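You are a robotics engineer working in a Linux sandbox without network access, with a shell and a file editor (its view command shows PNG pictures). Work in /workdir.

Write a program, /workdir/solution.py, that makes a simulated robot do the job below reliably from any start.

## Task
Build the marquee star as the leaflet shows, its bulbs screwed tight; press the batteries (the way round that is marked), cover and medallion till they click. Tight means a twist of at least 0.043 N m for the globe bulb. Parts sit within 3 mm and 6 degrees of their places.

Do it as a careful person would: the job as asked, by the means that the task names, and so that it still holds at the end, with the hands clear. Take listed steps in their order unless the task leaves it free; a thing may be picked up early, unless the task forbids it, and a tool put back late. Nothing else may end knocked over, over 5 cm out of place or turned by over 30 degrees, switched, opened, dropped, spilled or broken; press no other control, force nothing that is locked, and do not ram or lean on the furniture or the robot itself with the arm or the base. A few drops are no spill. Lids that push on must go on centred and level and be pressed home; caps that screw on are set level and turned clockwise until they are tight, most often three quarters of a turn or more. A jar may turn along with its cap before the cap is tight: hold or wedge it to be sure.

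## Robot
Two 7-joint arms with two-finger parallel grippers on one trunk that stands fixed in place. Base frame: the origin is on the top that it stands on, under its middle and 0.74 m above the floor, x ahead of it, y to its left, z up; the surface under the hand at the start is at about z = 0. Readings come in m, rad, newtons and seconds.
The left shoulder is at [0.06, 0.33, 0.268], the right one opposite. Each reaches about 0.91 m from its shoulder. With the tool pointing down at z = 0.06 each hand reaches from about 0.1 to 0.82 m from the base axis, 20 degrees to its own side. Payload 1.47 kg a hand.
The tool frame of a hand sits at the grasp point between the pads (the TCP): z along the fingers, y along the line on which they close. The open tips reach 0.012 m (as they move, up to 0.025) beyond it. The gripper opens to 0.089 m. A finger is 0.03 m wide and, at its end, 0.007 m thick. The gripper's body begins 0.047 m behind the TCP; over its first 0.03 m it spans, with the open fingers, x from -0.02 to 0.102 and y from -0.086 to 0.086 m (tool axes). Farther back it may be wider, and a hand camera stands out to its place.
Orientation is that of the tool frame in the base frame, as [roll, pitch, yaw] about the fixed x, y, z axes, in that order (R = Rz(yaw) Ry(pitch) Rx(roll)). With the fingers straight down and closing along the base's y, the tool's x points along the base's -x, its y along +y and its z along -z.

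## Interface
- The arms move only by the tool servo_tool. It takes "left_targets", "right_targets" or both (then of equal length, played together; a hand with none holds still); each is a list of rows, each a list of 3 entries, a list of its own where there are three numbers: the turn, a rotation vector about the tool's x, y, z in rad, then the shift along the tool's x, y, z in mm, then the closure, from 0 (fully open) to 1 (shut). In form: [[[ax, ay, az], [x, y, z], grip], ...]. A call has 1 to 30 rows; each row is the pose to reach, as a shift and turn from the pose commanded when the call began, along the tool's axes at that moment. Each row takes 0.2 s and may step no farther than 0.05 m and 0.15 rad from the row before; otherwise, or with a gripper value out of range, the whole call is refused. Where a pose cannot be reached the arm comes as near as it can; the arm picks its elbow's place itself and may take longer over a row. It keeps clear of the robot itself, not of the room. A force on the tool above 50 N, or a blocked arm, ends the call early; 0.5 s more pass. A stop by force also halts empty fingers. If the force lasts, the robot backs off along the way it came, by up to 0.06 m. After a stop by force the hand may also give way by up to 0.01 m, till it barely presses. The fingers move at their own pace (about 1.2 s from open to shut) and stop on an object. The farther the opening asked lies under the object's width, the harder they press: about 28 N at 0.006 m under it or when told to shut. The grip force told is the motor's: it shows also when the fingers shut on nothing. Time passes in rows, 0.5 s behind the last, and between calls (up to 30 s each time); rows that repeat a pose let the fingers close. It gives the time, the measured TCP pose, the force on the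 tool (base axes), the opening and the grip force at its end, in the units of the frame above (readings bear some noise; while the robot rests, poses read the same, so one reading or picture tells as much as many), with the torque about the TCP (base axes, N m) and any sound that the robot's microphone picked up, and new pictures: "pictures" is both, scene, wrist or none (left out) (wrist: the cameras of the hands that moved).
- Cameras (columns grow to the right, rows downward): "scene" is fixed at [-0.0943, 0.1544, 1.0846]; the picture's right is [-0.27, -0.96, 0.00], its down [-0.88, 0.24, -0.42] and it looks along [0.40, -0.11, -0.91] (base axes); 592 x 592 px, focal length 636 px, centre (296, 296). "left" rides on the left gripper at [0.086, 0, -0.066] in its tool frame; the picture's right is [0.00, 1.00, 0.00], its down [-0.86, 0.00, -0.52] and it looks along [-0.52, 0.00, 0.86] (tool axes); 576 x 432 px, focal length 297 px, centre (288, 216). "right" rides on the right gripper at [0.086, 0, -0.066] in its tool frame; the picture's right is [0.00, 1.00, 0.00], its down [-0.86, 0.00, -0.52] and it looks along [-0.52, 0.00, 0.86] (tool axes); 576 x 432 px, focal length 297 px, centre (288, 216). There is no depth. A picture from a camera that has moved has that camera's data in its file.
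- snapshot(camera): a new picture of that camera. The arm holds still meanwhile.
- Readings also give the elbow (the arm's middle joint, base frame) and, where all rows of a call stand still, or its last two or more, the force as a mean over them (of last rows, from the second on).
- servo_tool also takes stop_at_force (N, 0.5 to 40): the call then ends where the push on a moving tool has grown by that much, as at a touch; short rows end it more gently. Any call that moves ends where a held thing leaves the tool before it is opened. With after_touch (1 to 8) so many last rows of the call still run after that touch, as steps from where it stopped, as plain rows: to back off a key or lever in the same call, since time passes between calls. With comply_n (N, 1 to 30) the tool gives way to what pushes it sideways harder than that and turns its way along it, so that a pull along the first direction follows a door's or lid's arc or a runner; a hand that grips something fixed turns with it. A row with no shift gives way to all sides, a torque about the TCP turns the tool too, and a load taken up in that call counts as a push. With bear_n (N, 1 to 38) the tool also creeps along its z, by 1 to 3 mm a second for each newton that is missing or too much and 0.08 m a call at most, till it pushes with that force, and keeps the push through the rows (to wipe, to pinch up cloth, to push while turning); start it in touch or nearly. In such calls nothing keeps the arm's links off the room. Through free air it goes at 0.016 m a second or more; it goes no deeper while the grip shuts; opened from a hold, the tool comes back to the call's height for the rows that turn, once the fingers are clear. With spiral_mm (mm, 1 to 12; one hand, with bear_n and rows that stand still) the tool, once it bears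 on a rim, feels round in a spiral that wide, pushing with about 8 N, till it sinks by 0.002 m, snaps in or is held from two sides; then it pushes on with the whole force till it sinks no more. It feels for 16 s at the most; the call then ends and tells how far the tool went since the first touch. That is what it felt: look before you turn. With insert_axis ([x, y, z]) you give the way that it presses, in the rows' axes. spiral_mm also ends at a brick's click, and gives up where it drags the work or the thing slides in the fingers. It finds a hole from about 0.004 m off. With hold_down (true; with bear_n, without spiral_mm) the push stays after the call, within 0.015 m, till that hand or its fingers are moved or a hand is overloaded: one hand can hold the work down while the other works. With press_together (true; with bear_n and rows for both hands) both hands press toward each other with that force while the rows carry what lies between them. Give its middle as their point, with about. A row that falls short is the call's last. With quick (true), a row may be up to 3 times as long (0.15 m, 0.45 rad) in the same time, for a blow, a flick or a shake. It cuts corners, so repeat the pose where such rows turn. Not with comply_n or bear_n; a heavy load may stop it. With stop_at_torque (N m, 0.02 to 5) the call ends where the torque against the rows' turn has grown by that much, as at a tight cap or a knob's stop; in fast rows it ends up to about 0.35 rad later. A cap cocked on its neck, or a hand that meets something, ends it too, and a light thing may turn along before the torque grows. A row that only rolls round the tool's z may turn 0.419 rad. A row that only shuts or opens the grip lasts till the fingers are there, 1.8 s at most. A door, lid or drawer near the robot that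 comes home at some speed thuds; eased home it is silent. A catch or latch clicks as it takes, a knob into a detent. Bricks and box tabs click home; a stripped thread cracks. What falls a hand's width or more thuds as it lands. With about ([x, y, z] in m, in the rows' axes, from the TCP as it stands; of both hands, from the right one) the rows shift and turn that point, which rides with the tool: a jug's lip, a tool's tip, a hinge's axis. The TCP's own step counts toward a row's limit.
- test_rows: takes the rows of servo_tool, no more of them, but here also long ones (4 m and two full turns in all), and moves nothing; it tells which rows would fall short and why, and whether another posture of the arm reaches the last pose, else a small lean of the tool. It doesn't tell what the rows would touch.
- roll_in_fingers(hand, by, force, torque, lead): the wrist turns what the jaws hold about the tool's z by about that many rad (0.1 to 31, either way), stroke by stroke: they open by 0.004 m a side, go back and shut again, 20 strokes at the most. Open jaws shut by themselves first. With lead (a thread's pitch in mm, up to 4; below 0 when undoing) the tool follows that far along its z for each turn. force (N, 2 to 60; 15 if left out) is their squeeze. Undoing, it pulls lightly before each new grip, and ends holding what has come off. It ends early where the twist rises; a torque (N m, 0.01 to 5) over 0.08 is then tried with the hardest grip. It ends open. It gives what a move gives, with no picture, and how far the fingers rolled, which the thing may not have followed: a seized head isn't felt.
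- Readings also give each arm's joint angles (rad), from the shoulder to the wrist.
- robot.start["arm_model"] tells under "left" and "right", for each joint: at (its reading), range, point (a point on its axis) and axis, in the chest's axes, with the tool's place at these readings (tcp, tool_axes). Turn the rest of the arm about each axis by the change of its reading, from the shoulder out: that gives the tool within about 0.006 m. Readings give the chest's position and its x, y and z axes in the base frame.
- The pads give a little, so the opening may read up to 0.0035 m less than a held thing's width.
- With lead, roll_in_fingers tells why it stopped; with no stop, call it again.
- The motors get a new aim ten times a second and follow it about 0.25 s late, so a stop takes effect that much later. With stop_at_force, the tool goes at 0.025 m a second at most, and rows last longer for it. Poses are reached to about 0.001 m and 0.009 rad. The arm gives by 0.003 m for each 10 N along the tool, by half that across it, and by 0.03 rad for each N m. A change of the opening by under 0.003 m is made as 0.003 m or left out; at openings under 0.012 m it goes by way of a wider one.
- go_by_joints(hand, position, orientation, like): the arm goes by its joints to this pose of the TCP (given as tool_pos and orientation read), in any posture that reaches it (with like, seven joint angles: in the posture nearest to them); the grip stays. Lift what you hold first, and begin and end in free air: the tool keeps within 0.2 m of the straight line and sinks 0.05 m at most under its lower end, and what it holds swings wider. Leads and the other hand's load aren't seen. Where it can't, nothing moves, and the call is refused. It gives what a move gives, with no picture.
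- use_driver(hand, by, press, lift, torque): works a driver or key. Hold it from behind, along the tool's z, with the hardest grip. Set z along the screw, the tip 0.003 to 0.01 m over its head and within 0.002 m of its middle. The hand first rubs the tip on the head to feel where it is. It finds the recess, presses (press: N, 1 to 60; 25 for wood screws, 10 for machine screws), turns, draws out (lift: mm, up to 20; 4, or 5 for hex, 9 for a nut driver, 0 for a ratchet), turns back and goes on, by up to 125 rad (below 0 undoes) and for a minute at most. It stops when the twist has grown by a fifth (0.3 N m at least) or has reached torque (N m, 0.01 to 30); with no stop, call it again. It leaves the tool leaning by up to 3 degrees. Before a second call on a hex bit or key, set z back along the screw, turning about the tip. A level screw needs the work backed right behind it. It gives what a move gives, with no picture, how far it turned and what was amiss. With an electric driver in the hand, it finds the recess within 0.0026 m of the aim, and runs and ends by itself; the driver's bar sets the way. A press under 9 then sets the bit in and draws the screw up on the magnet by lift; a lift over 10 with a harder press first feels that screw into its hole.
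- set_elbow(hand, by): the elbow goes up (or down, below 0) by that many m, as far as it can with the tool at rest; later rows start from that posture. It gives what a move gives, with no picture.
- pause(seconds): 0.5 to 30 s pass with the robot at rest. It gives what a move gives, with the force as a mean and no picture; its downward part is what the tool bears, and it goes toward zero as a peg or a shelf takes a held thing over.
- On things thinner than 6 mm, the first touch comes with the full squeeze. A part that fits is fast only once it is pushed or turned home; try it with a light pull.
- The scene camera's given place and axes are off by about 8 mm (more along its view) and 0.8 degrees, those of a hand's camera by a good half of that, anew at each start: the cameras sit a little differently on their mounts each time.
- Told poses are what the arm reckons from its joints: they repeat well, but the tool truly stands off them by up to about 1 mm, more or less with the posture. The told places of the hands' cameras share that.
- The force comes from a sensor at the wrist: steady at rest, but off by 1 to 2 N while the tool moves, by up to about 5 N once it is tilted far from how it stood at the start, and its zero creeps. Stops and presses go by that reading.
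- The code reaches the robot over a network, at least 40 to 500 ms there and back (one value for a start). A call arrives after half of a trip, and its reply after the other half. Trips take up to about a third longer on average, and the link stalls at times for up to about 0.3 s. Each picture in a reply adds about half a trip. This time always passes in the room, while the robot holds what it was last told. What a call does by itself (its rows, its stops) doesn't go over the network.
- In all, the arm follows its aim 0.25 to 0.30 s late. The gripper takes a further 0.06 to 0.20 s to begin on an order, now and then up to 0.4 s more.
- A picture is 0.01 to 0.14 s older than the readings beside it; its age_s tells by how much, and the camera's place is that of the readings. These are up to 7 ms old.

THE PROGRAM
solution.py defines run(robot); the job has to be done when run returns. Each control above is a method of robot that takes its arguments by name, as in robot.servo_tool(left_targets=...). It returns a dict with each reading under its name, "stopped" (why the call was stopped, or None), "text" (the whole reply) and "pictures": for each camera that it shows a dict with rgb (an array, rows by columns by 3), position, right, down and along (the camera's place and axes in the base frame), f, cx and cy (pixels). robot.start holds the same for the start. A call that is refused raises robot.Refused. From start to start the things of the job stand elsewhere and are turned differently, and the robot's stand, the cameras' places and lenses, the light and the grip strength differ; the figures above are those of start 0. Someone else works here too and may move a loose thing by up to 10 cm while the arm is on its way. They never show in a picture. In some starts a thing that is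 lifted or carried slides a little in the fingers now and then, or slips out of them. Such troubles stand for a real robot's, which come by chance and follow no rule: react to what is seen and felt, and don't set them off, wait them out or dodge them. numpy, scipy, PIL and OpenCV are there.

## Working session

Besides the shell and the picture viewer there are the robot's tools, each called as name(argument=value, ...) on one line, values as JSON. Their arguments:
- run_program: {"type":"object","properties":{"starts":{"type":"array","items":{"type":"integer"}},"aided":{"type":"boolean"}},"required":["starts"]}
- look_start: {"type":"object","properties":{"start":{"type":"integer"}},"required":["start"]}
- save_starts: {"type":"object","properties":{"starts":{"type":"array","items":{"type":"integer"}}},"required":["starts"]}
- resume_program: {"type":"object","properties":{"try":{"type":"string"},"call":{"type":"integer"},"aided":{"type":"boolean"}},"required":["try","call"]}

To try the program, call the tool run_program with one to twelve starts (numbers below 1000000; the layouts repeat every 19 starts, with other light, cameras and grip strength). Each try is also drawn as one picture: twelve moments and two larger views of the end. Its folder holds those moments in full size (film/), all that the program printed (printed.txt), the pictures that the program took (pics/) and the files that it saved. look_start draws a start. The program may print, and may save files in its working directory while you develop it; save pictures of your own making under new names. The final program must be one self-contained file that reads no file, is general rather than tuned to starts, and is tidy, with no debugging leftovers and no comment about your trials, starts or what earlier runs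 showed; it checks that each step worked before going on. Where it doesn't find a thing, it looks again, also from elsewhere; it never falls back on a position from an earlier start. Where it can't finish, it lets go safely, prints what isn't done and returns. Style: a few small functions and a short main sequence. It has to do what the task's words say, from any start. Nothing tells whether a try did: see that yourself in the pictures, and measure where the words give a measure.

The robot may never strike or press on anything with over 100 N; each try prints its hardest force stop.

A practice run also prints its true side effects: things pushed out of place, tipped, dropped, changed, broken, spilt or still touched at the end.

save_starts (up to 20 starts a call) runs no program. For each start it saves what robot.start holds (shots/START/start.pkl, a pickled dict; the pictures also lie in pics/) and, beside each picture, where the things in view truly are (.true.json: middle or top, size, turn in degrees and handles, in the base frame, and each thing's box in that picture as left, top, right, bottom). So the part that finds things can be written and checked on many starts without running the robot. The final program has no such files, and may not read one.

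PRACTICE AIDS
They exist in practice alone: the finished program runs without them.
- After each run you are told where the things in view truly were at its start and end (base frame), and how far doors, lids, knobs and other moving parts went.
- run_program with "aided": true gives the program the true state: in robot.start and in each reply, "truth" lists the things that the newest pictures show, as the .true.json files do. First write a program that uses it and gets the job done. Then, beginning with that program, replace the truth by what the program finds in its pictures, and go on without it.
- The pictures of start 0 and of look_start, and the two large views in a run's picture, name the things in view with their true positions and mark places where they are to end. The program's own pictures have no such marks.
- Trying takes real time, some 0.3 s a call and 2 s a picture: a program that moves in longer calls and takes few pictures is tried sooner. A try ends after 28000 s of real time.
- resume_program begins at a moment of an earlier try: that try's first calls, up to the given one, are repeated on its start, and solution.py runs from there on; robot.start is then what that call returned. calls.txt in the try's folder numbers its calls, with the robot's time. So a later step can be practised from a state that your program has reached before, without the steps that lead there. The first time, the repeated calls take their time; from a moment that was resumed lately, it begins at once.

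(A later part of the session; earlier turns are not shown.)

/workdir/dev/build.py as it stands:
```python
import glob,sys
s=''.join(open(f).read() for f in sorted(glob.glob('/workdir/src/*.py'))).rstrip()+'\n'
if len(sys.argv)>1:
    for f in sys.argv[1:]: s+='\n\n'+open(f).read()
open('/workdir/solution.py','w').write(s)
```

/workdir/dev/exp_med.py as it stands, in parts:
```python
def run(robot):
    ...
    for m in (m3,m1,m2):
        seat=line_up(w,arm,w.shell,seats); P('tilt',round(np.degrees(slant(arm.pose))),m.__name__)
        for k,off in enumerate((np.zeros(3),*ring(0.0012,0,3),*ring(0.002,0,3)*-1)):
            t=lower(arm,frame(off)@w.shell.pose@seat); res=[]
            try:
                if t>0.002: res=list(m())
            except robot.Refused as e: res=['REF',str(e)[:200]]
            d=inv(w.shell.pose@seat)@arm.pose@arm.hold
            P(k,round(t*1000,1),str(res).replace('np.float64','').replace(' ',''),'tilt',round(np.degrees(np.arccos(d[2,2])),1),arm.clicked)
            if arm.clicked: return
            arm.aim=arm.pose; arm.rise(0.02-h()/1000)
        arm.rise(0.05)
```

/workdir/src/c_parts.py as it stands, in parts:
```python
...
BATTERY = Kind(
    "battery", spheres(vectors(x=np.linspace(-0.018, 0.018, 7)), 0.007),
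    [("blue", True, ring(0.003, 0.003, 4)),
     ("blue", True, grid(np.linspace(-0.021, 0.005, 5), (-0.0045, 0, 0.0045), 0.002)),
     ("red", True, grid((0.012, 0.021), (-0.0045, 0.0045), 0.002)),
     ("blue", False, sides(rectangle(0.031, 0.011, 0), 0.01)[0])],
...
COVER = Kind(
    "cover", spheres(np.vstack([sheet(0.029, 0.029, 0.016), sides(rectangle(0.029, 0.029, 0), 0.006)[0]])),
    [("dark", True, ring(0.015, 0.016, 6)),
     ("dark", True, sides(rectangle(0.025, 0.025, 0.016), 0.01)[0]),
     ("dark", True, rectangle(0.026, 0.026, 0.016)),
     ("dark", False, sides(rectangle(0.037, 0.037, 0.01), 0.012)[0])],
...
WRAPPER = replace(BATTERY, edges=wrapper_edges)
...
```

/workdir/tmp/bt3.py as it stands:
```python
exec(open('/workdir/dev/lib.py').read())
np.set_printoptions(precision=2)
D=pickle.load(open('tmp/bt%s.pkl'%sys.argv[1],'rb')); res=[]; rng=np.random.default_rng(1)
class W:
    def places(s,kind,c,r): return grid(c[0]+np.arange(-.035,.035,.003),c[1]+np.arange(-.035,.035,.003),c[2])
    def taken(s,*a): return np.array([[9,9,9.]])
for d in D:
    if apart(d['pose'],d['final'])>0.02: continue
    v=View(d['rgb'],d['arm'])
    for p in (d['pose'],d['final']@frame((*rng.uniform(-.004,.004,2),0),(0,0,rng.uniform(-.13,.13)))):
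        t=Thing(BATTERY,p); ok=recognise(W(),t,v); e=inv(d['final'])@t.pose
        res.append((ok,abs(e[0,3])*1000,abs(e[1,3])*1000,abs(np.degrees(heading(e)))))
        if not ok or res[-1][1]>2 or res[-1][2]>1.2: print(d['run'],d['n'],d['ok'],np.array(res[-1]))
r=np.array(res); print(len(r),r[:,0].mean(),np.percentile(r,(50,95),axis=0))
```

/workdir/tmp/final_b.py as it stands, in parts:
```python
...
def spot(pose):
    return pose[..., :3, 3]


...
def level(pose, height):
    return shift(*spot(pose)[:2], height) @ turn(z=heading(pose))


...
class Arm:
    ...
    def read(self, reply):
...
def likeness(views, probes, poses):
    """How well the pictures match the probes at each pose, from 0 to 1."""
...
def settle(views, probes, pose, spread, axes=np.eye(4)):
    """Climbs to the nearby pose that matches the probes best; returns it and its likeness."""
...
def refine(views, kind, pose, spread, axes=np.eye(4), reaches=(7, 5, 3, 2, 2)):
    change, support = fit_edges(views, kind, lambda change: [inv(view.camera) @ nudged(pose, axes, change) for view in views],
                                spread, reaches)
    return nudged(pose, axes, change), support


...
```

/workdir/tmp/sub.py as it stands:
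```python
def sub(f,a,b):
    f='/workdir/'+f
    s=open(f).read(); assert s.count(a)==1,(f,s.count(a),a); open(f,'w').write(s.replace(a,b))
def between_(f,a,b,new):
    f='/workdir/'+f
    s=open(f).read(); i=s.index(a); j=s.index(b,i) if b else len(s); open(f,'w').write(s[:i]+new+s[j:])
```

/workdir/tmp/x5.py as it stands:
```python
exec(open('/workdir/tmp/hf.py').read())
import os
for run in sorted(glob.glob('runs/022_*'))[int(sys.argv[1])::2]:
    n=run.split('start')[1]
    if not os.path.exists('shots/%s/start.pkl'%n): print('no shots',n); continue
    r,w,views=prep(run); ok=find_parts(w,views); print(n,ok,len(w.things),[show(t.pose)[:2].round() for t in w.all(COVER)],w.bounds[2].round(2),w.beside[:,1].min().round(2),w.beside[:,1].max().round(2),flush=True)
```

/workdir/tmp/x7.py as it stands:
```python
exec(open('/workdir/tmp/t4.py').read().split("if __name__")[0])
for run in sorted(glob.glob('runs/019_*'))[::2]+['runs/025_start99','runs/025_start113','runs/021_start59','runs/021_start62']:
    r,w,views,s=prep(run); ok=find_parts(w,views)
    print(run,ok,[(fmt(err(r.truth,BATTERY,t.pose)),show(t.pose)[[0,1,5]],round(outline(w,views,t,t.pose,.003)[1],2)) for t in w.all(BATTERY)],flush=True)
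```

```bash
cd /workdir && export OMP_NUM_THREADS=1 OPENBLAS_NUM_THREADS=1; cat > tmp/e3.py <<'EOF'
exec(open('/workdir/tmp/sub.py').read())
F='src/f_world.py'
between_(F,'    if kind is BATTERY:\n        rough','    if kind is COVER and','''    if kind is BATTERY:
        rough = settle(views, kind.probes, pose, (doubt, doubt, 0, 0, 0, 0.1))[0]
        rough = level(refine(views, WRAPPER, rough, spread, reaches=(12, 8, 5))[0], spot(pose)[2])
        fits = (fitted, support), refine(views, kind, rough, spread, reaches=(3, 2, 2))
        fitted, support = max(fits, key=lambda fit: fit[1] + likeness(views, kind.probes, fit[0]))
''')
EOF
python tmp/e3.py; (python tmp/bt3.py 0 > tmp/a.txt 2>&1 & python tmp/bt3.py 1 > tmp/b.txt 2>&1; wait); cat tmp/a.txt tmp/b.txt;  (python tmp/x7.py > tmp/b.txt 2>&1 & python tmp/x5.py 0 > tmp/a.txt 2>&1; wait); cat tmp/a.txt tmp/b.txt | sed 's/np.float64//g; s/array//g'
```

```text
140 1.0 [[1.   0.28 0.09 0.07]
 [1.   0.94 0.68 0.33]]
154 1.0 [[1.   0.24 0.1  0.12]
 [1.   1.52 0.36 0.91]]
66 True 14 [([ 514., -228.])] [ 1.  -0.   0.   0.8] -0.83 0.97
69 True 14 [([ 457., -296.])] [ 1.  -0.   0.   0.8] -0.73 1.06
71 True 14 [([ 59., 112.])] [1.  0.  0.  0.8] -0.74 1.08
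74 True 14 [([ 263., -145.])] [1.  0.  0.  0.8] -0.75 1.07
79 True 14 [([146., 172.])] [ 0.  -1.   0.   0.5] -0.46 0.38
84 True 14 [([ 122., -181.])] [ 1.  -0.   0.   0.8] -0.73 1.07
runs/019_start35 True [('0/-11/-3', ([ 218.4,  -35.2, -102.7]), (0.72)), ('1/0/-1', ([263.9, -43.5,  78.9]), (0.7))]
runs/019_start37 True [('2/0/0', ([ 144.6, -100.2,  -93.8]), (0.71)), ('2/0/0', ([ 190.8, -103.2,   86.3]), (0.66))]
runs/019_start39 True [('1/-12/-0', ([ 265.6, -353.1,   91.7]), (0.72)), ('1/0/0', ([ 219.3, -355.2,  -87.9]), (0.71))]
runs/019_start42 True [('1/0/-1', ([ 145.6,  -43.6, -101. ]), (0.68)), ('2/0/-1', ([191.3, -51.5,  79.2]), (0.65))]
runs/019_start49 True [('1/0/1', ([ 115.9,   20.9, -107.3]), (0.73)), ('1/0/1', ([159.9,   7.3,  72.7]), (0.7))]
runs/019_start51 True [('1/0/-0', ([ 168.4,   39.7, -111.2]), (0.77)), ('1/0/0', ([211.5,  23.1,  69.2]), (0.75))]
runs/025_start99 True [('nan/nan/nan', ([ 146.3,  -45. , -101. ]), (0.75)), ('nan/nan/nan', ([191.5, -52.8,  80. ]), (0.71))]
runs/025_start113 True [('nan/nan/nan', ([146.4, -97.3, -93.3]), (0.74)), ('nan/nan/nan', ([ 192.3, -100.3,   86.5]), (0.78))]
runs/021_start59 True [('nan/nan/nan', ([177.1,  25.5, -81.2]), (0.62)), ('nan/nan/nan', ([223.1,  32.8,  99.4]), (0.66))]
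runs/021_start62 True [('nan/nan/nan', ([175.8, -23.2, -56.9]), (0.64)), ('nan/nan/nan', ([215.6,   2.4, 123.9]), (0.57))]
```

```bash
cd /workdir && python dev/build.py && cp solution.py tmp/final_c.py && md5sum solution.py && awk 'length>130' solution.py | wc -l && grep -nE "open\(|pickle|truth|imwrite|print\(" solution.py; python - <<'EOF'
import ast,re
s=open('/workdir/solution.py').read(); t=ast.parse(s)
names=[n.name for n in ast.walk(t) if isinstance(n,(ast.FunctionDef,ast.ClassDef))]+[x.id for n in t.body if isinstance(n,ast.Assign) for tg in n.targets for x in ast.walk(tg) if isinstance(x,ast.Name)]
print('unused',[n for n in set(names) if len(re.findall(r'\b'+n+r'\b',s))<2])
EOF
```

```text
755809a817d085471fa7276984ccc266  solution.py
0
1722:            print("Setback:", trouble)
1727:    print("Not done:", ", ".join(kind.name for kind in still_to_do(world)) or "nothing")
unused ['run']
```

run_program(starts=[103,104,105,106,107,109,110,111,112,116,117,118])

```text
start 103: the program ran to its end; ended at 1258 s after 778 calls; force stops 0; side effects: none; picture: runs/026_start103/film.png
truly, at the start (base frame, m): star shell middle [0.353, 0.176, 0.021], turned -89.0 degrees; star face middle [0.314, 0.512, 0.01], turned -4.0 degrees; battery middle [0.169, -0.04, 0.011], turned -125.0 degrees; battery middle [0.207, -0.066, 0.011], turned 55.0 degrees; battery cover middle [0.124, -0.181, 0.008], turned -92.0 degrees; globe bulb middle [0.17, -0.274, 0.016], turned 173.0 degrees; globe bulb middle [0.563, -0.082, 0.016], turned 118.0 degrees; globe bulb middle [0.445, 0.003, 0.017], turned 77.0 degrees; globe bulb middle [0.45, -0.136, 0.016], turned -92.0 degrees; globe bulb middle [0.315, -0.301, 0.016], turned -45.0 degrees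; medallion middle [0.107, 0.16, 0.013], turned -151.0 degrees; bulb holder middle [0.369, -0.103, 0.01], turned -93.0 degrees; leaflet middle [0.641, 0.181, 0.133], turned -85.0 degrees; battery rest middle [0.188, -0.053, 0.004], turned -125.0 degrees
truly, at the end (base frame, m): star shell middle [0.352, 0.175, 0.021], turned -90.0 degrees; star face middle [0.329, 0.167, 0.038], turned 126.0 degrees; globe bulb middle [0.28, 0.133, 0.051], turned -145.0 degrees; globe bulb middle [0.361, 0.106, 0.051], turned 17.0 degrees; globe bulb middle [0.362, 0.243, 0.051], turned 153.0 degrees; globe bulb middle [0.411, 0.174, 0.051], turned -86.0 degrees; globe bulb middle [0.281, 0.217, 0.051], turned 18.0 degrees; medallion middle [0.338, 0.174, 0.044], turned 135.0 degrees; leaflet middle [0.641, 0.181, 0.133], turned -85.0 degrees; battery rest middle [0.187, -0.052, 0.004], turned -125.0 degrees; bulb holder middle [0.366, -0.104, 0.01], turned -93.0 degrees
Not done: nothing

start 104: the program ran to its end; ended at 1251 s after 782 calls; force stops 0; side effects: none; picture: runs/026_start104/film.png
truly, at the start (base frame, m): star shell middle [0.34, 0.068, 0.021], turned -86.0 degrees; star face middle [0.333, 0.393, 0.01], turned -84.0 degrees; battery middle [0.23, -0.173, 0.011], turned -98.0 degrees; battery middle [0.276, -0.18, 0.011], turned 82.0 degrees; battery cover middle [0.515, -0.226, 0.008], turned -106.0 degrees; globe bulb middle [0.352, -0.139, 0.036], turned -90.0 degrees; globe bulb middle [0.303, -0.275, 0.022], turned -162.0 degrees; globe bulb middle [0.032, -0.137, 0.016], turned 168.0 degrees; globe bulb middle [0.452, -0.109, 0.016], turned 70.0 degrees; medallion middle [0.456, -0.357, 0.013], turned -37.0 degrees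; leaflet middle [0.63, 0.054, 0.133], turned -89.0 degrees; bulb holder middle [0.382, -0.205, 0.01], turned -90.0 degrees
truly, at the end (base frame, m): star shell middle [0.34, 0.066, 0.021], turned -93.0 degrees; star face middle [0.331, 0.055, 0.038], turned -165.0 degrees; globe bulb middle [0.267, 0.028, 0.051], turned 57.0 degrees; globe bulb middle [0.399, 0.062, 0.051], turned -175.0 degrees; globe bulb middle [0.346, -0.003, 0.051], turned 136.0 degrees; globe bulb middle [0.272, 0.112, 0.051], turned 5.0 degrees; globe bulb middle [0.354, 0.134, 0.051], turned -144.0 degrees; medallion middle [0.328, 0.067, 0.044], turned 140.0 degrees; battery rest middle [0.253, -0.177, 0.004], turned -98.0 degrees; leaflet middle [0.63, 0.054, 0.133], turned -89.0 degrees; bulb holder middle [0.382, -0.203, 0.01], turned -90.0 degrees
Not done: nothing

start 105: the program ran to its end; ended at 1213 s after 786 calls; force stops 0; side effects: none; picture: runs/026_start105/film.png
truly, at the start (base frame, m): star shell middle [0.314, 0.177, 0.021], turned -90.0 degrees; star face middle [0.388, 0.489, 0.01], turned 97.0 degrees; battery middle [0.218, -0.045, 0.011], turned -92.0 degrees; battery middle [0.264, -0.047, 0.011], turned 88.0 degrees; battery cover middle [0.247, -0.24, 0.008], turned 117.0 degrees; globe bulb middle [0.305, -0.022, 0.023], turned 95.0 degrees; globe bulb middle [0.091, -0.098, 0.016], turned -108.0 degrees; globe bulb middle [0.11, 0.046, 0.016], turned -167.0 degrees; globe bulb middle [0.502, -0.17, 0.016], turned -63.0 degrees; globe bulb middle [0.373, -0.219, 0.016], turned -171.0 degrees; medallion middle [0.236, -0.127, 0.013], turned -173.0 degrees; leaflet middle [0.634, 0.233, 0.133], turned -88.0 degrees;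 bulb holder middle [0.382, -0.105, 0.01], turned -90.0 degrees; battery rest middle [0.241, -0.046, 0.004], turned -92.0 degrees
truly, at the end (base frame, m): star shell middle [0.314, 0.174, 0.021], turned -93.0 degrees; star face middle [0.306, 0.186, 0.038], turned -21.0 degrees; globe bulb middle [0.245, 0.22, 0.051], turned -33.0 degrees; globe bulb middle [0.373, 0.171, 0.051], turned -78.0 degrees; globe bulb middle [0.319, 0.105, 0.051], turned 47.0 degrees; globe bulb middle [0.24, 0.136, 0.051], turned 137.0 degrees; globe bulb middle [0.327, 0.242, 0.051], turned 54.0 degrees; medallion middle [0.301, 0.175, 0.044], turned -121.0 degrees; battery rest middle [0.232, -0.047, 0.004], turned -88.0 degrees; bulb holder middle [0.382, -0.105, 0.01], turned -90.0 degrees; leaflet middle [0.634, 0.233, 0.133], turned -88.0 degrees
Not done: nothing

start 106: the program ran to its end; ended at 1368 s after 817 calls; force stops 0; side effects: none; picture: runs/026_start106/film.png
truly, at the start (base frame, m): star shell middle [0.314, 0.229, 0.021], turned -86.0 degrees; star face middle [0.216, 0.535, 0.01], turned 96.0 degrees; battery middle [0.116, 0.022, 0.011], turned -108.0 degrees; battery middle [0.16, 0.008, 0.011], turned 72.0 degrees; battery cover middle [0.052, -0.123, 0.008], turned 60.0 degrees; globe bulb middle [0.119, 0.111, 0.016], turned 1.0 degrees; globe bulb middle [0.44, 0.012, 0.016], turned -87.0 degrees; globe bulb middle [0.225, -0.125, 0.016], turned -85.0 degrees; globe bulb middle [0.33, -0.258, 0.016], turned 178.0 degrees; globe bulb middle [0.144, -0.209, 0.016], turned 26.0 degrees; medallion middle [0.23, -0.175, 0.013], turned -1.0 degrees; bulb holder middle [0.332, -0.055, 0.01], turned -90.0 degrees; leaflet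 middle [0.592, 0.252, 0.133], turned -93.0 degrees; battery rest middle [0.138, 0.015, 0.004], turned -108.0 degrees
truly, at the end (base frame, m): star shell middle [0.31, 0.228, 0.021], turned -92.0 degrees; star face middle [0.302, 0.24, 0.038], turned -20.0 degrees; globe bulb middle [0.369, 0.226, 0.051], turned -14.0 degrees; globe bulb middle [0.24, 0.273, 0.051], turned -174.0 degrees; globe bulb middle [0.317, 0.16, 0.051], turned -78.0 degrees; globe bulb middle [0.237, 0.188, 0.051], turned 95.0 degrees; globe bulb middle [0.322, 0.296, 0.051], turned -42.0 degrees; medallion middle [0.298, 0.229, 0.044], turned -130.0 degrees; leaflet middle [0.592, 0.252, 0.133], turned -93.0 degrees; battery rest middle [0.137, 0.015, 0.004], turned -108.0 degrees; bulb holder middle [0.332, -0.056, 0.01], turned -90.0 degrees
Not done: nothing

start 107: the program ran to its end; ended at 1201 s after 796 calls; force stops 0; side effects: none; picture: runs/026_start107/film.png
truly, at the start (base frame, m): star shell middle [0.345, 0.151, 0.021], turned -88.0 degrees; star face middle [0.298, 0.502, 0.01], turned 84.0 degrees; battery middle [0.098, 0.036, 0.011], turned -74.0 degrees; battery middle [0.142, 0.048, 0.011], turned 106.0 degrees; battery cover middle [0.457, -0.294, 0.008], turned -81.0 degrees; globe bulb middle [0.115, 0.204, 0.016], turned -157.0 degrees; globe bulb middle [0.225, -0.328, 0.016], turned 147.0 degrees; globe bulb middle [0.225, -0.224, 0.016], turned -20.0 degrees; globe bulb middle [0.234, -0.16, 0.016], turned -110.0 degrees; globe bulb middle [0.132, -0.137, 0.016], turned -95.0 degrees; medallion middle [0.101, -0.204, 0.013], turned 5.0 degrees; leaflet middle [0.598, 0.142, 0.133], turned -92.0 degrees; bulb holder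 middle [0.382, -0.105, 0.01], turned -90.0 degrees; battery rest middle [0.12, 0.042, 0.004], turned -74.0 degrees
truly, at the end (base frame, m): star shell middle [0.345, 0.146, 0.021], turned -92.0 degrees; star face middle [0.335, 0.135, 0.038], turned -164.0 degrees; globe bulb middle [0.404, 0.144, 0.051], turned -101.0 degrees; globe bulb middle [0.275, 0.191, 0.051], turned -23.0 degrees; globe bulb middle [0.357, 0.214, 0.051], turned 115.0 degrees; globe bulb middle [0.351, 0.078, 0.051], turned 139.0 degrees; globe bulb middle [0.272, 0.107, 0.051], turned 118.0 degrees; medallion middle [0.332, 0.147, 0.044], turned -88.0 degrees; leaflet middle [0.598, 0.142, 0.133], turned -92.0 degrees; battery rest middle [0.12, 0.042, 0.004], turned -74.0 degrees; bulb holder middle [0.382, -0.105, 0.01], turned -90.0 degrees
Not done: nothing

start 109: the program ran to its end; ended at 1277 s after 828 calls; force stops 0; side effects: none; picture: runs/026_start109/film.png
truly, at the start (base frame, m): star shell middle [0.357, 0.206, 0.021], turned -88.0 degrees; star face middle [0.393, 0.531, 0.01], turned 5.0 degrees; battery middle [0.231, -0.005, 0.011], turned -100.0 degrees; battery middle [0.276, -0.013, 0.011], turned 80.0 degrees; battery cover middle [0.06, 0.111, 0.008], turned 173.0 degrees; globe bulb middle [0.529, -0.147, 0.016], turned -28.0 degrees; globe bulb middle [0.055, -0.089, 0.016], turned -11.0 degrees; globe bulb middle [0.166, 0.136, 0.016], turned 173.0 degrees; globe bulb middle [0.444, 0.002, 0.022], turned -22.0 degrees; globe bulb middle [0.327, -0.26, 0.016], turned 134.0 degrees; medallion middle [0.228, -0.27, 0.013], turned 44.0 degrees; bulb holder middle [0.375, -0.086, 0.01], turned -88.0 degrees; battery rest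 middle [0.253, -0.009, 0.004], turned -100.0 degrees; leaflet middle [0.643, 0.161, 0.133], turned -86.0 degrees
truly, at the end (base frame, m): star shell middle [0.353, 0.209, 0.021], turned -97.0 degrees; star face middle [0.346, 0.221, 0.038], turned -25.0 degrees; globe bulb middle [0.277, 0.176, 0.051], turned -105.0 degrees; globe bulb middle [0.412, 0.202, 0.051], turned 106.0 degrees; globe bulb middle [0.353, 0.14, 0.051], turned 16.0 degrees; globe bulb middle [0.371, 0.276, 0.051], turned -14.0 degrees; globe bulb middle [0.288, 0.26, 0.051], turned -69.0 degrees; medallion middle [0.341, 0.211, 0.044], turned 0.0 degrees; battery rest middle [0.253, -0.009, 0.004], turned -100.0 degrees; leaflet middle [0.643, 0.161, 0.133], turned -86.0 degrees; bulb holder middle [0.374, -0.086, 0.01], turned -88.0 degrees
Not done: nothing

start 110: the program ran to its end; ended at 1650 s after 968 calls; force stops 0; side effects: none; picture: runs/026_start110/film.png
truly, at the start (base frame, m): star shell middle [0.295, 0.22, 0.021], turned -90.0 degrees; star face middle [0.269, 0.524, 0.01], turned -151.0 degrees; battery middle [0.163, 0.033, 0.011], turned -107.0 degrees; battery middle [0.207, 0.02, 0.011], turned 73.0 degrees; battery cover middle [0.092, 0.199, 0.008], turned 30.0 degrees; globe bulb middle [0.273, -0.274, 0.016], turned -86.0 degrees; globe bulb middle [0.252, -0.091, 0.022], turned 175.0 degrees; globe bulb middle [0.243, 0.051, 0.017], turned 169.0 degrees; globe bulb middle [0.414, 0.005, 0.016], turned -124.0 degrees; globe bulb middle [0.418, -0.122, 0.022], turned -4.0 degrees; medallion middle [0.169, -0.227, 0.013], turned -92.0 degrees; bulb holder middle [0.326, -0.05, 0.01], turned -80.0 degrees; leaflet middle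 [0.576, 0.305, 0.133], turned -83.0 degrees; battery rest middle [0.185, 0.026, 0.004], turned -107.0 degrees
truly, at the end (base frame, m): star shell middle [0.295, 0.22, 0.021], turned -94.0 degrees; star face middle [0.288, 0.232, 0.038], turned -22.0 degrees; globe bulb middle [0.221, 0.183, 0.051], turned -103.0 degrees; globe bulb middle [0.228, 0.267, 0.051], turned 155.0 degrees; globe bulb middle [0.31, 0.287, 0.051], turned 171.0 degrees; globe bulb middle [0.354, 0.215, 0.051], turned -46.0 degrees; globe bulb middle [0.3, 0.151, 0.051], turned 119.0 degrees; medallion middle [0.283, 0.221, 0.044], turned 177.0 degrees; battery rest middle [0.186, 0.026, 0.004], turned -107.0 degrees; leaflet middle [0.576, 0.305, 0.133], turned -83.0 degrees; bulb holder middle [0.326, -0.05, 0.01], turned -80.0 degrees
Setback: can't get the left arm out of the way
Not done: nothing

start 111: the program ran to its end; ended at 1165 s after 767 calls; force stops 0; side effects: none; picture: runs/026_start111/film.png
truly, at the start (base frame, m): star shell middle [0.319, 0.248, 0.021], turned 175.0 degrees; star face middle [0.216, 0.591, 0.01], turned -142.0 degrees; battery middle [0.218, -0.034, 0.011], turned -101.0 degrees; battery middle [0.263, -0.043, 0.011], turned 79.0 degrees; battery cover middle [0.11, 0.035, 0.008], turned -12.0 degrees; globe bulb middle [0.459, 0.02, 0.022], turned -32.0 degrees; globe bulb middle [0.135, -0.222, 0.016], turned 179.0 degrees; globe bulb middle [0.424, -0.215, 0.016], turned 18.0 degrees; globe bulb middle [0.131, -0.097, 0.016], turned -113.0 degrees; globe bulb middle [0.625, 0.005, 0.016], turned -4.0 degrees; medallion middle [0.296, -0.174, 0.013], turned 148.0 degrees; bulb holder middle [0.368, -0.027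, 0.01], turned -96.0 degrees; battery rest middle [0.241, -0.038, 0.004], turned -101.0 degrees; leaflet middle [0.616, 0.332, 0.133], turned -99.0 degrees
truly, at the end (base frame, m): star shell middle [0.321, 0.242, 0.021], turned 165.0 degrees; star face middle [0.335, 0.248, 0.038], turned -123.0 degrees; globe bulb middle [0.298, 0.322, 0.051], turned 109.0 degrees; globe bulb middle [0.38, 0.3, 0.051], turned 82.0 degrees; globe bulb middle [0.384, 0.216, 0.051], turned 144.0 degrees; globe bulb middle [0.252, 0.251, 0.051], turned -152.0 degrees; globe bulb middle [0.305, 0.185, 0.051], turned -79.0 degrees; medallion middle [0.325, 0.255, 0.044], turned 168.0 degrees; leaflet middle [0.616, 0.332, 0.133], turned -99.0 degrees; bulb holder middle [0.368, -0.027, 0.01], turned -95.0 degrees; battery rest middle [0.241, -0.039, 0.004], turned -101.0 degrees
Not done: nothing

start 112: the program ran to its end; ended at 1163 s after 755 calls; force stops 0; side effects: none; picture: runs/026_start112/film.png
truly, at the start (base frame, m): star shell middle [0.373, 0.17, 0.021], turned -90.0 degrees; star face middle [0.356, 0.475, 0.01], turned 1.0 degrees; battery middle [0.209, -0.018, 0.011], turned -106.0 degrees; battery middle [0.254, -0.031, 0.011], turned 74.0 degrees; battery cover middle [0.262, -0.145, 0.008], turned -14.0 degrees; globe bulb middle [0.194, 0.128, 0.016], turned -113.0 degrees; globe bulb middle [0.097, -0.056, 0.016], turned 149.0 degrees; globe bulb middle [0.358, -0.241, 0.016], turned -6.0 degrees; globe bulb middle [0.081, -0.179, 0.016], turned -135.0 degrees; globe bulb middle [0.545, -0.08, 0.016], turned 14.0 degrees; medallion middle [0.348, -0.335, 0.013], turned 118.0 degrees; bulb holder middle [0.382, -0.105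, 0.01], turned -90.0 degrees; leaflet middle [0.622, 0.174, 0.133], turned -91.0 degrees; battery rest middle [0.232, -0.025, 0.004], turned -106.0 degrees
truly, at the end (base frame, m): star shell middle [0.376, 0.172, 0.021], turned -97.0 degrees; star face middle [0.353, 0.168, 0.038], turned 119.0 degrees; globe bulb middle [0.394, 0.239, 0.051], turned 133.0 degrees; globe bulb middle [0.435, 0.165, 0.051], turned 141.0 degrees; globe bulb middle [0.311, 0.223, 0.051], turned -60.0 degrees; globe bulb middle [0.301, 0.139, 0.051], turned -43.0 degrees; globe bulb middle [0.377, 0.103, 0.051], turned -106.0 degrees; medallion middle [0.363, 0.174, 0.044], turned 75.0 degrees; leaflet middle [0.622, 0.174, 0.133], turned -91.0 degrees; battery rest middle [0.232, -0.025, 0.004], turned -107.0 degrees; bulb holder middle [0.382, -0.103, 0.01], turned -90.0 degrees
Not done: nothing

start 116: the program ran to its end; ended at 2891 s after 1804 calls; force stops 0; side effects: none; picture: runs/026_start116/film.png
truly, at the start (base frame, m): star shell middle [0.292, 0.251, 0.021], turned 9.0 degrees; star face middle [0.233, 0.551, 0.01], turned -164.0 degrees; battery middle [0.178, 0.024, 0.011], turned -81.0 degrees; battery middle [0.223, 0.031, 0.011], turned 99.0 degrees; battery cover middle [0.204, -0.095, 0.008], turned -33.0 degrees; globe bulb middle [0.211, -0.189, 0.016], turned -31.0 degrees; globe bulb middle [0.027, 0.133, 0.016], turned 129.0 degrees; globe bulb middle [0.322, -0.278, 0.016], turned 3.0 degrees; globe bulb middle [0.445, -0.11, 0.016], turned -74.0 degrees; globe bulb middle [0.083, -0.183, 0.016], turned 95.0 degrees; medallion middle [0.098, -0.11, 0.013], turned 156.0 degrees; bulb holder middle [0.332, -0.055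, 0.01], turned -90.0 degrees; battery rest middle [0.201, 0.028, 0.004], turned -81.0 degrees; leaflet middle [0.588, 0.318, 0.133], turned -88.0 degrees
truly, at the end (base frame, m): star shell middle [0.447, -0.251, 0.03], turned 179.0 degrees; star face middle [0.233, 0.551, 0.01], turned -164.0 degrees; battery cover middle [0.307, 0.109, 0.008], turned -54.0 degrees; globe bulb middle [0.211, -0.189, 0.016], turned -31.0 degrees; globe bulb middle [0.027, 0.133, 0.016], turned 129.0 degrees; globe bulb middle [0.445, -0.11, 0.016], turned -74.0 degrees; globe bulb middle [0.083, -0.183, 0.016], turned 95.0 degrees; medallion middle [0.098, -0.11, 0.013], turned 156.0 degrees; battery rest middle [0.202, 0.028, 0.004], turned -81.0 degrees; bulb holder middle [0.332, -0.055, 0.01], turned -90.0 degrees; leaflet middle [0.588, 0.318, 0.133], turned -88.0 degrees
Setback: the right arm was stopped: stopped (right hand): the held thing left the tool; the commanded pose is now the measured one
Setback: the cover has left the fingers
Setback: the shell is not where it was
Setback: the cover is not where it was
Setback: the cover is not where it was
Setback: the cover is not where it was
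Setback: the cover is not where it was
Setback: the cover is not where it was
Not done: cover, face, bulb, bulb, bulb, bulb, bulb, medallion

start 117: the program ran to its end; ended at 940 s after 474 calls; force stops 0; side effects: none; picture: runs/026_start117/film.png
truly, at the start (base frame, m): star shell middle [0.521, 0.087, 0.021], turned -77.0 degrees; star face middle [0.826, -0.015, 0.01], turned 0.0 degrees; battery middle [0.271, 0.076, 0.011], turned 177.0 degrees; battery middle [0.268, 0.03, 0.011], turned -3.0 degrees; battery cover middle [0.148, 0.173, 0.008], turned -80.0 degrees; globe bulb middle [0.031, 0.118, 0.016], turned -120.0 degrees; globe bulb middle [0.324, 0.187, 0.016], turned -87.0 degrees; globe bulb middle [0.192, 0.001, 0.022], turned 94.0 degrees; globe bulb middle [0.441, -0.111, 0.016], turned 178.0 degrees; globe bulb middle [0.279, -0.214, 0.016], turned -74.0 degrees; medallion middle [0.188, -0.239, 0.013], turned 67.0 degrees; leaflet middle [0.581, -0.303, 0.133], turned -176.0 degrees; battery rest middle [0.27, 0.053, 0.004], turned 177.0 degrees; bulb holder middle [0.182, -0.074, 0.01], turned 176.0 degrees
truly, at the end (base frame, m): star shell middle [0.521, 0.088, 0.021], turned -77.0 degrees; star face middle [0.907, 0.005, 0.01], turned 1.0 degrees; battery cover middle [0.509, 0.085, 0.017], turned -77.0 degrees; globe bulb middle [0.031, 0.118, 0.016], turned -120.0 degrees; globe bulb middle [0.324, 0.187, 0.016], turned -87.0 degrees; globe bulb middle [0.192, 0.001, 0.022], turned 94.0 degrees; globe bulb middle [0.441, -0.111, 0.016], turned 178.0 degrees; globe bulb middle [0.279, -0.214, 0.016], turned -74.0 degrees; medallion middle [0.188, -0.239, 0.013], turned 67.0 degrees; leaflet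 middle [0.581, -0.303, 0.133], turned -176.0 degrees
Setback: no hand can take the face to its place
Setback: no hand can take the face to its place
Setback: no hand can take the face to its place
Setback: no hand can take the face to its place
Setback: no hand can take the face to its place
Setback: no hand can take the face to its place
Setback: no hand can take the face to its place
Setback: no hand can take the face to its place
Not done: face, bulb, bulb, bulb, bulb, bulb, medallion

start 118: the program ran to its end; ended at 1439 s after 878 calls; force stops 0; side effects: none; picture: runs/026_start118/film.png
truly, at the start (base frame, m): star shell middle [0.197, 0.135, 0.021], turned 177.0 degrees; star face middle [0.314, 0.448, 0.01], turned -72.0 degrees; battery middle [0.146, -0.045, 0.011], turned -100.0 degrees; battery middle [0.191, -0.053, 0.011], turned 80.0 degrees; battery cover middle [0.144, -0.162, 0.008], turned -57.0 degrees; globe bulb middle [0.375, 0.048, 0.016], turned 115.0 degrees; globe bulb middle [0.495, -0.269, 0.016], turned -87.0 degrees; globe bulb middle [0.167, -0.283, 0.016], turned 150.0 degrees; globe bulb middle [0.245, -0.076, 0.016], turned 140.0 degrees; globe bulb middle [0.406, -0.338, 0.016], turned 146.0 degrees; medallion middle [0.019, -0.184, 0.013], turned 90.0 degrees; leaflet middle [0.589, 0.049, 0.133], turned -94.0 degrees; bulb holder middle [0.332, -0.155, 0.01], turned -90.0 degrees
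truly, at the end (base frame, m): star shell middle [0.197, 0.138, 0.021], turned 169.0 degrees; star face middle [0.187, 0.15, 0.038], turned 97.0 degrees; globe bulb middle [0.262, 0.116, 0.051], turned -171.0 degrees; globe bulb middle [0.128, 0.142, 0.051], turned -158.0 degrees; globe bulb middle [0.252, 0.2, 0.051], turned 154.0 degrees; globe bulb middle [0.169, 0.216, 0.051], turned -2.0 degrees; globe bulb middle [0.186, 0.08, 0.051], turned 100.0 degrees; medallion middle [0.199, 0.151, 0.044], turned -20.0 degrees; battery rest middle [0.169, -0.049, 0.004], turned -100.0 degrees; leaflet middle [0.589, 0.049, 0.133], turned -94.0 degrees
Not done: nothing
```

View /workdir/runs/026_start116/film.png

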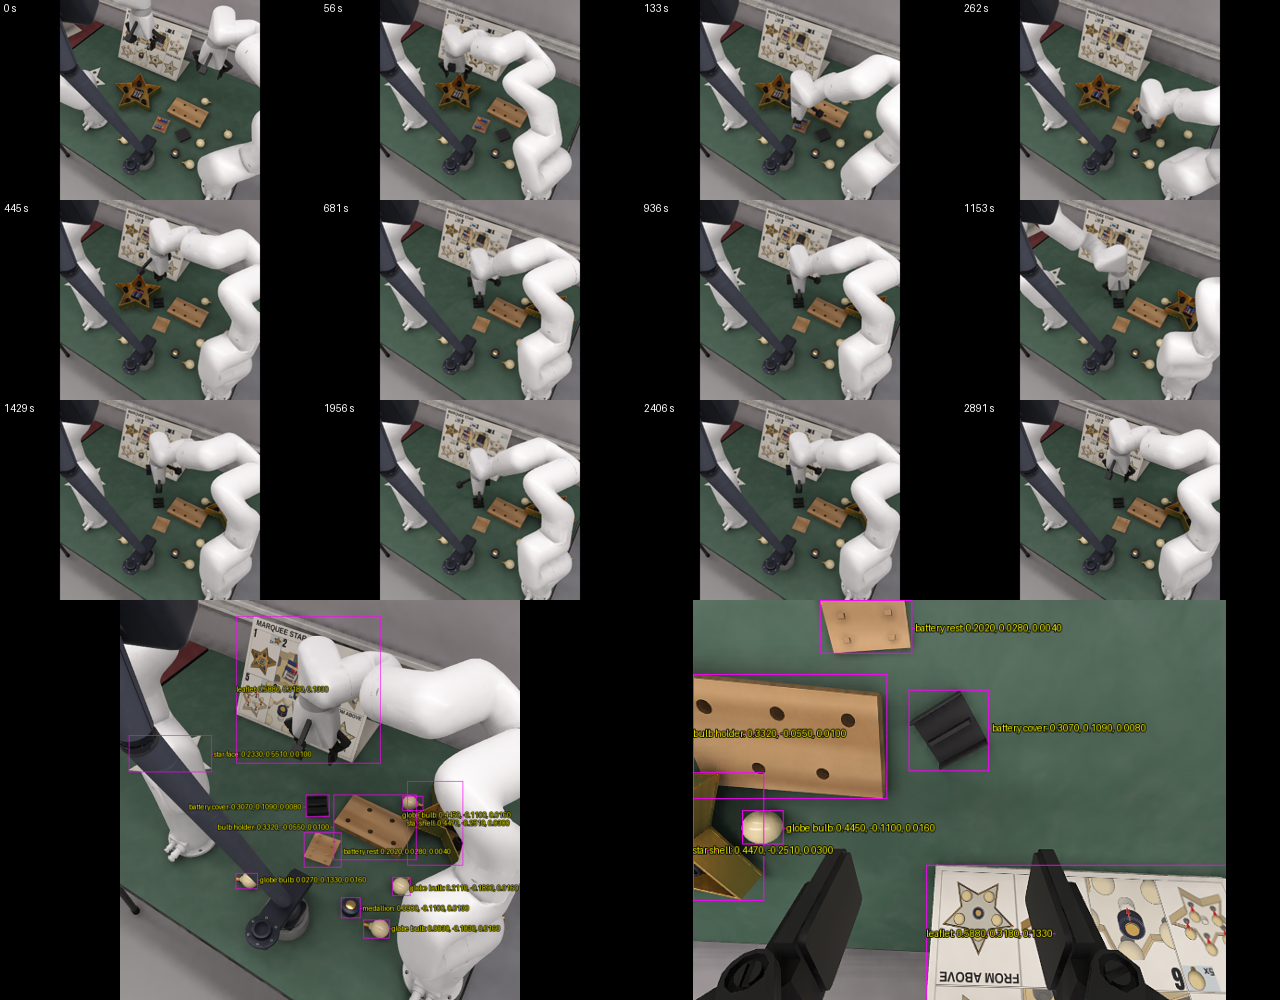

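```bash
cd /workdir; sed -n '95,420p' runs/026_start116/calls.txt | awk '{c=substr($4,1,2); printf "%s%s ", (c=="sn"? $1"["int($2)"]":""), (c=="sn"?"":(c=="se"?"s":(c=="go"?"g":"t")))}'; echo; ls runs/026_start116/pics | grep png | sort -n | sed -n '28,110p' | tr '\n' ' '
```

```text
s s 97[186] s s s g t 103[199] s s 106[205] s s s s s g t 114[218] s s s s g g g g g g t 126[241] s g g g g g g t 135[260] g t s s 140[267] s s s g s g g g t 150[289] g t 153[292] g t 156[294] g t 159[301] g t 162[305] g t 165[313] g t 168[318] g g t 172[323] s g g t 177[330] g t 180[333] g t 183[336] g t 186[342] g t 189[346] g t 192[355] g t 195[358] g g t 199[365] g t 202[367] g t 205[370] g t 208[376] g t 211[381] g t 214[389] g t 217[393] g t 220[422] g t 223[425] g t 226[433] g t 229[437] g t 232[440] g t 235[445] g t 238[453] g g g g t 244[466] g t 247[469] g t 250[476] g t 253[481] g g g g g t 260[494] g t 263[499] s g g g g g t 271[514] g t 274[517] s g g g t 280[531] g t s s 285[538] s s s g t 291[548] 292[550] g t 295[553] g t 298[560] g t 301[567] g t s s s g g g t 311[587] g t 314[590] g t 317[593] g t 320[599] g t 323[604] g t 326[612] g t 329[615] g g t 333[621] g t 336[624] g t 339[627] g t 342[633] g t 345[637] g t 348[646] g t 351[649] g t 354[681] g t 357[684] g t 360[689] g t 363[692] g t 366[698] g t 369[701] g t 372[710] g t 375[712] g t 378[717] g t 381[722] s g t 385[729] g t 388[732] g t 391[737] g t 394[744] g g t 398[750] g t 401[753] g t 404[756] g t 407[762] g t 410[766] g t 413[775] g t 416[778] g g t 420[787] 
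129_right.png 138_right.png 152_left.png 162_right.png 168_right.png 179_left.png 182_left.png 186_left.png 189_left.png 192_left.png 196_left.png 199_left.png 203_right.png 209_left.png 212_left.png 215_left.png 218_left.png 221_left.png 225_left.png 228_left.png 232_right.png 235_right.png 238_right.png 242_right.png 245_right.png 248_right.png 251_right.png 255_right.png 258_right.png 261_right.png 264_right.png 267_right.png 271_right.png 274_right.png 280_left.png 284_left.png 287_left.png 290_left.png 298_right.png 301_right.png 309_left.png 312_left.png 319_right.png 324_right.png 330_right.png 331_right.png 335_right.png 338_right.png 341_right.png 352_left.png 355_left.png 358_left.png 361_left.png 364_left.png 367_left.png 371_left.png 375_right.png 378_right.png 381_right.png 384_right.png 387_right.png 391_right.png 394_right.png 398_right.png 401_right.png 404_right.png 407_right.png 410_right.png 413_right.png 416_right.png 419_right.png 423_right.png 426_right.png 430_right.png 433_right.png 436_right.png 439_right.png 443_left.png 446_left.png 450_left.png 453_left.png 456_left.png 459_left.png 
```

save_starts(starts=[116,117])

```text
shots/116: start.pkl, pics/000_scene.true.json, pics/000_right.true.json, pics/000_left.true.json
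shots/117: start.pkl, pics/000_scene.true.json, pics/000_right.true.json, pics/000_left.true.json
```

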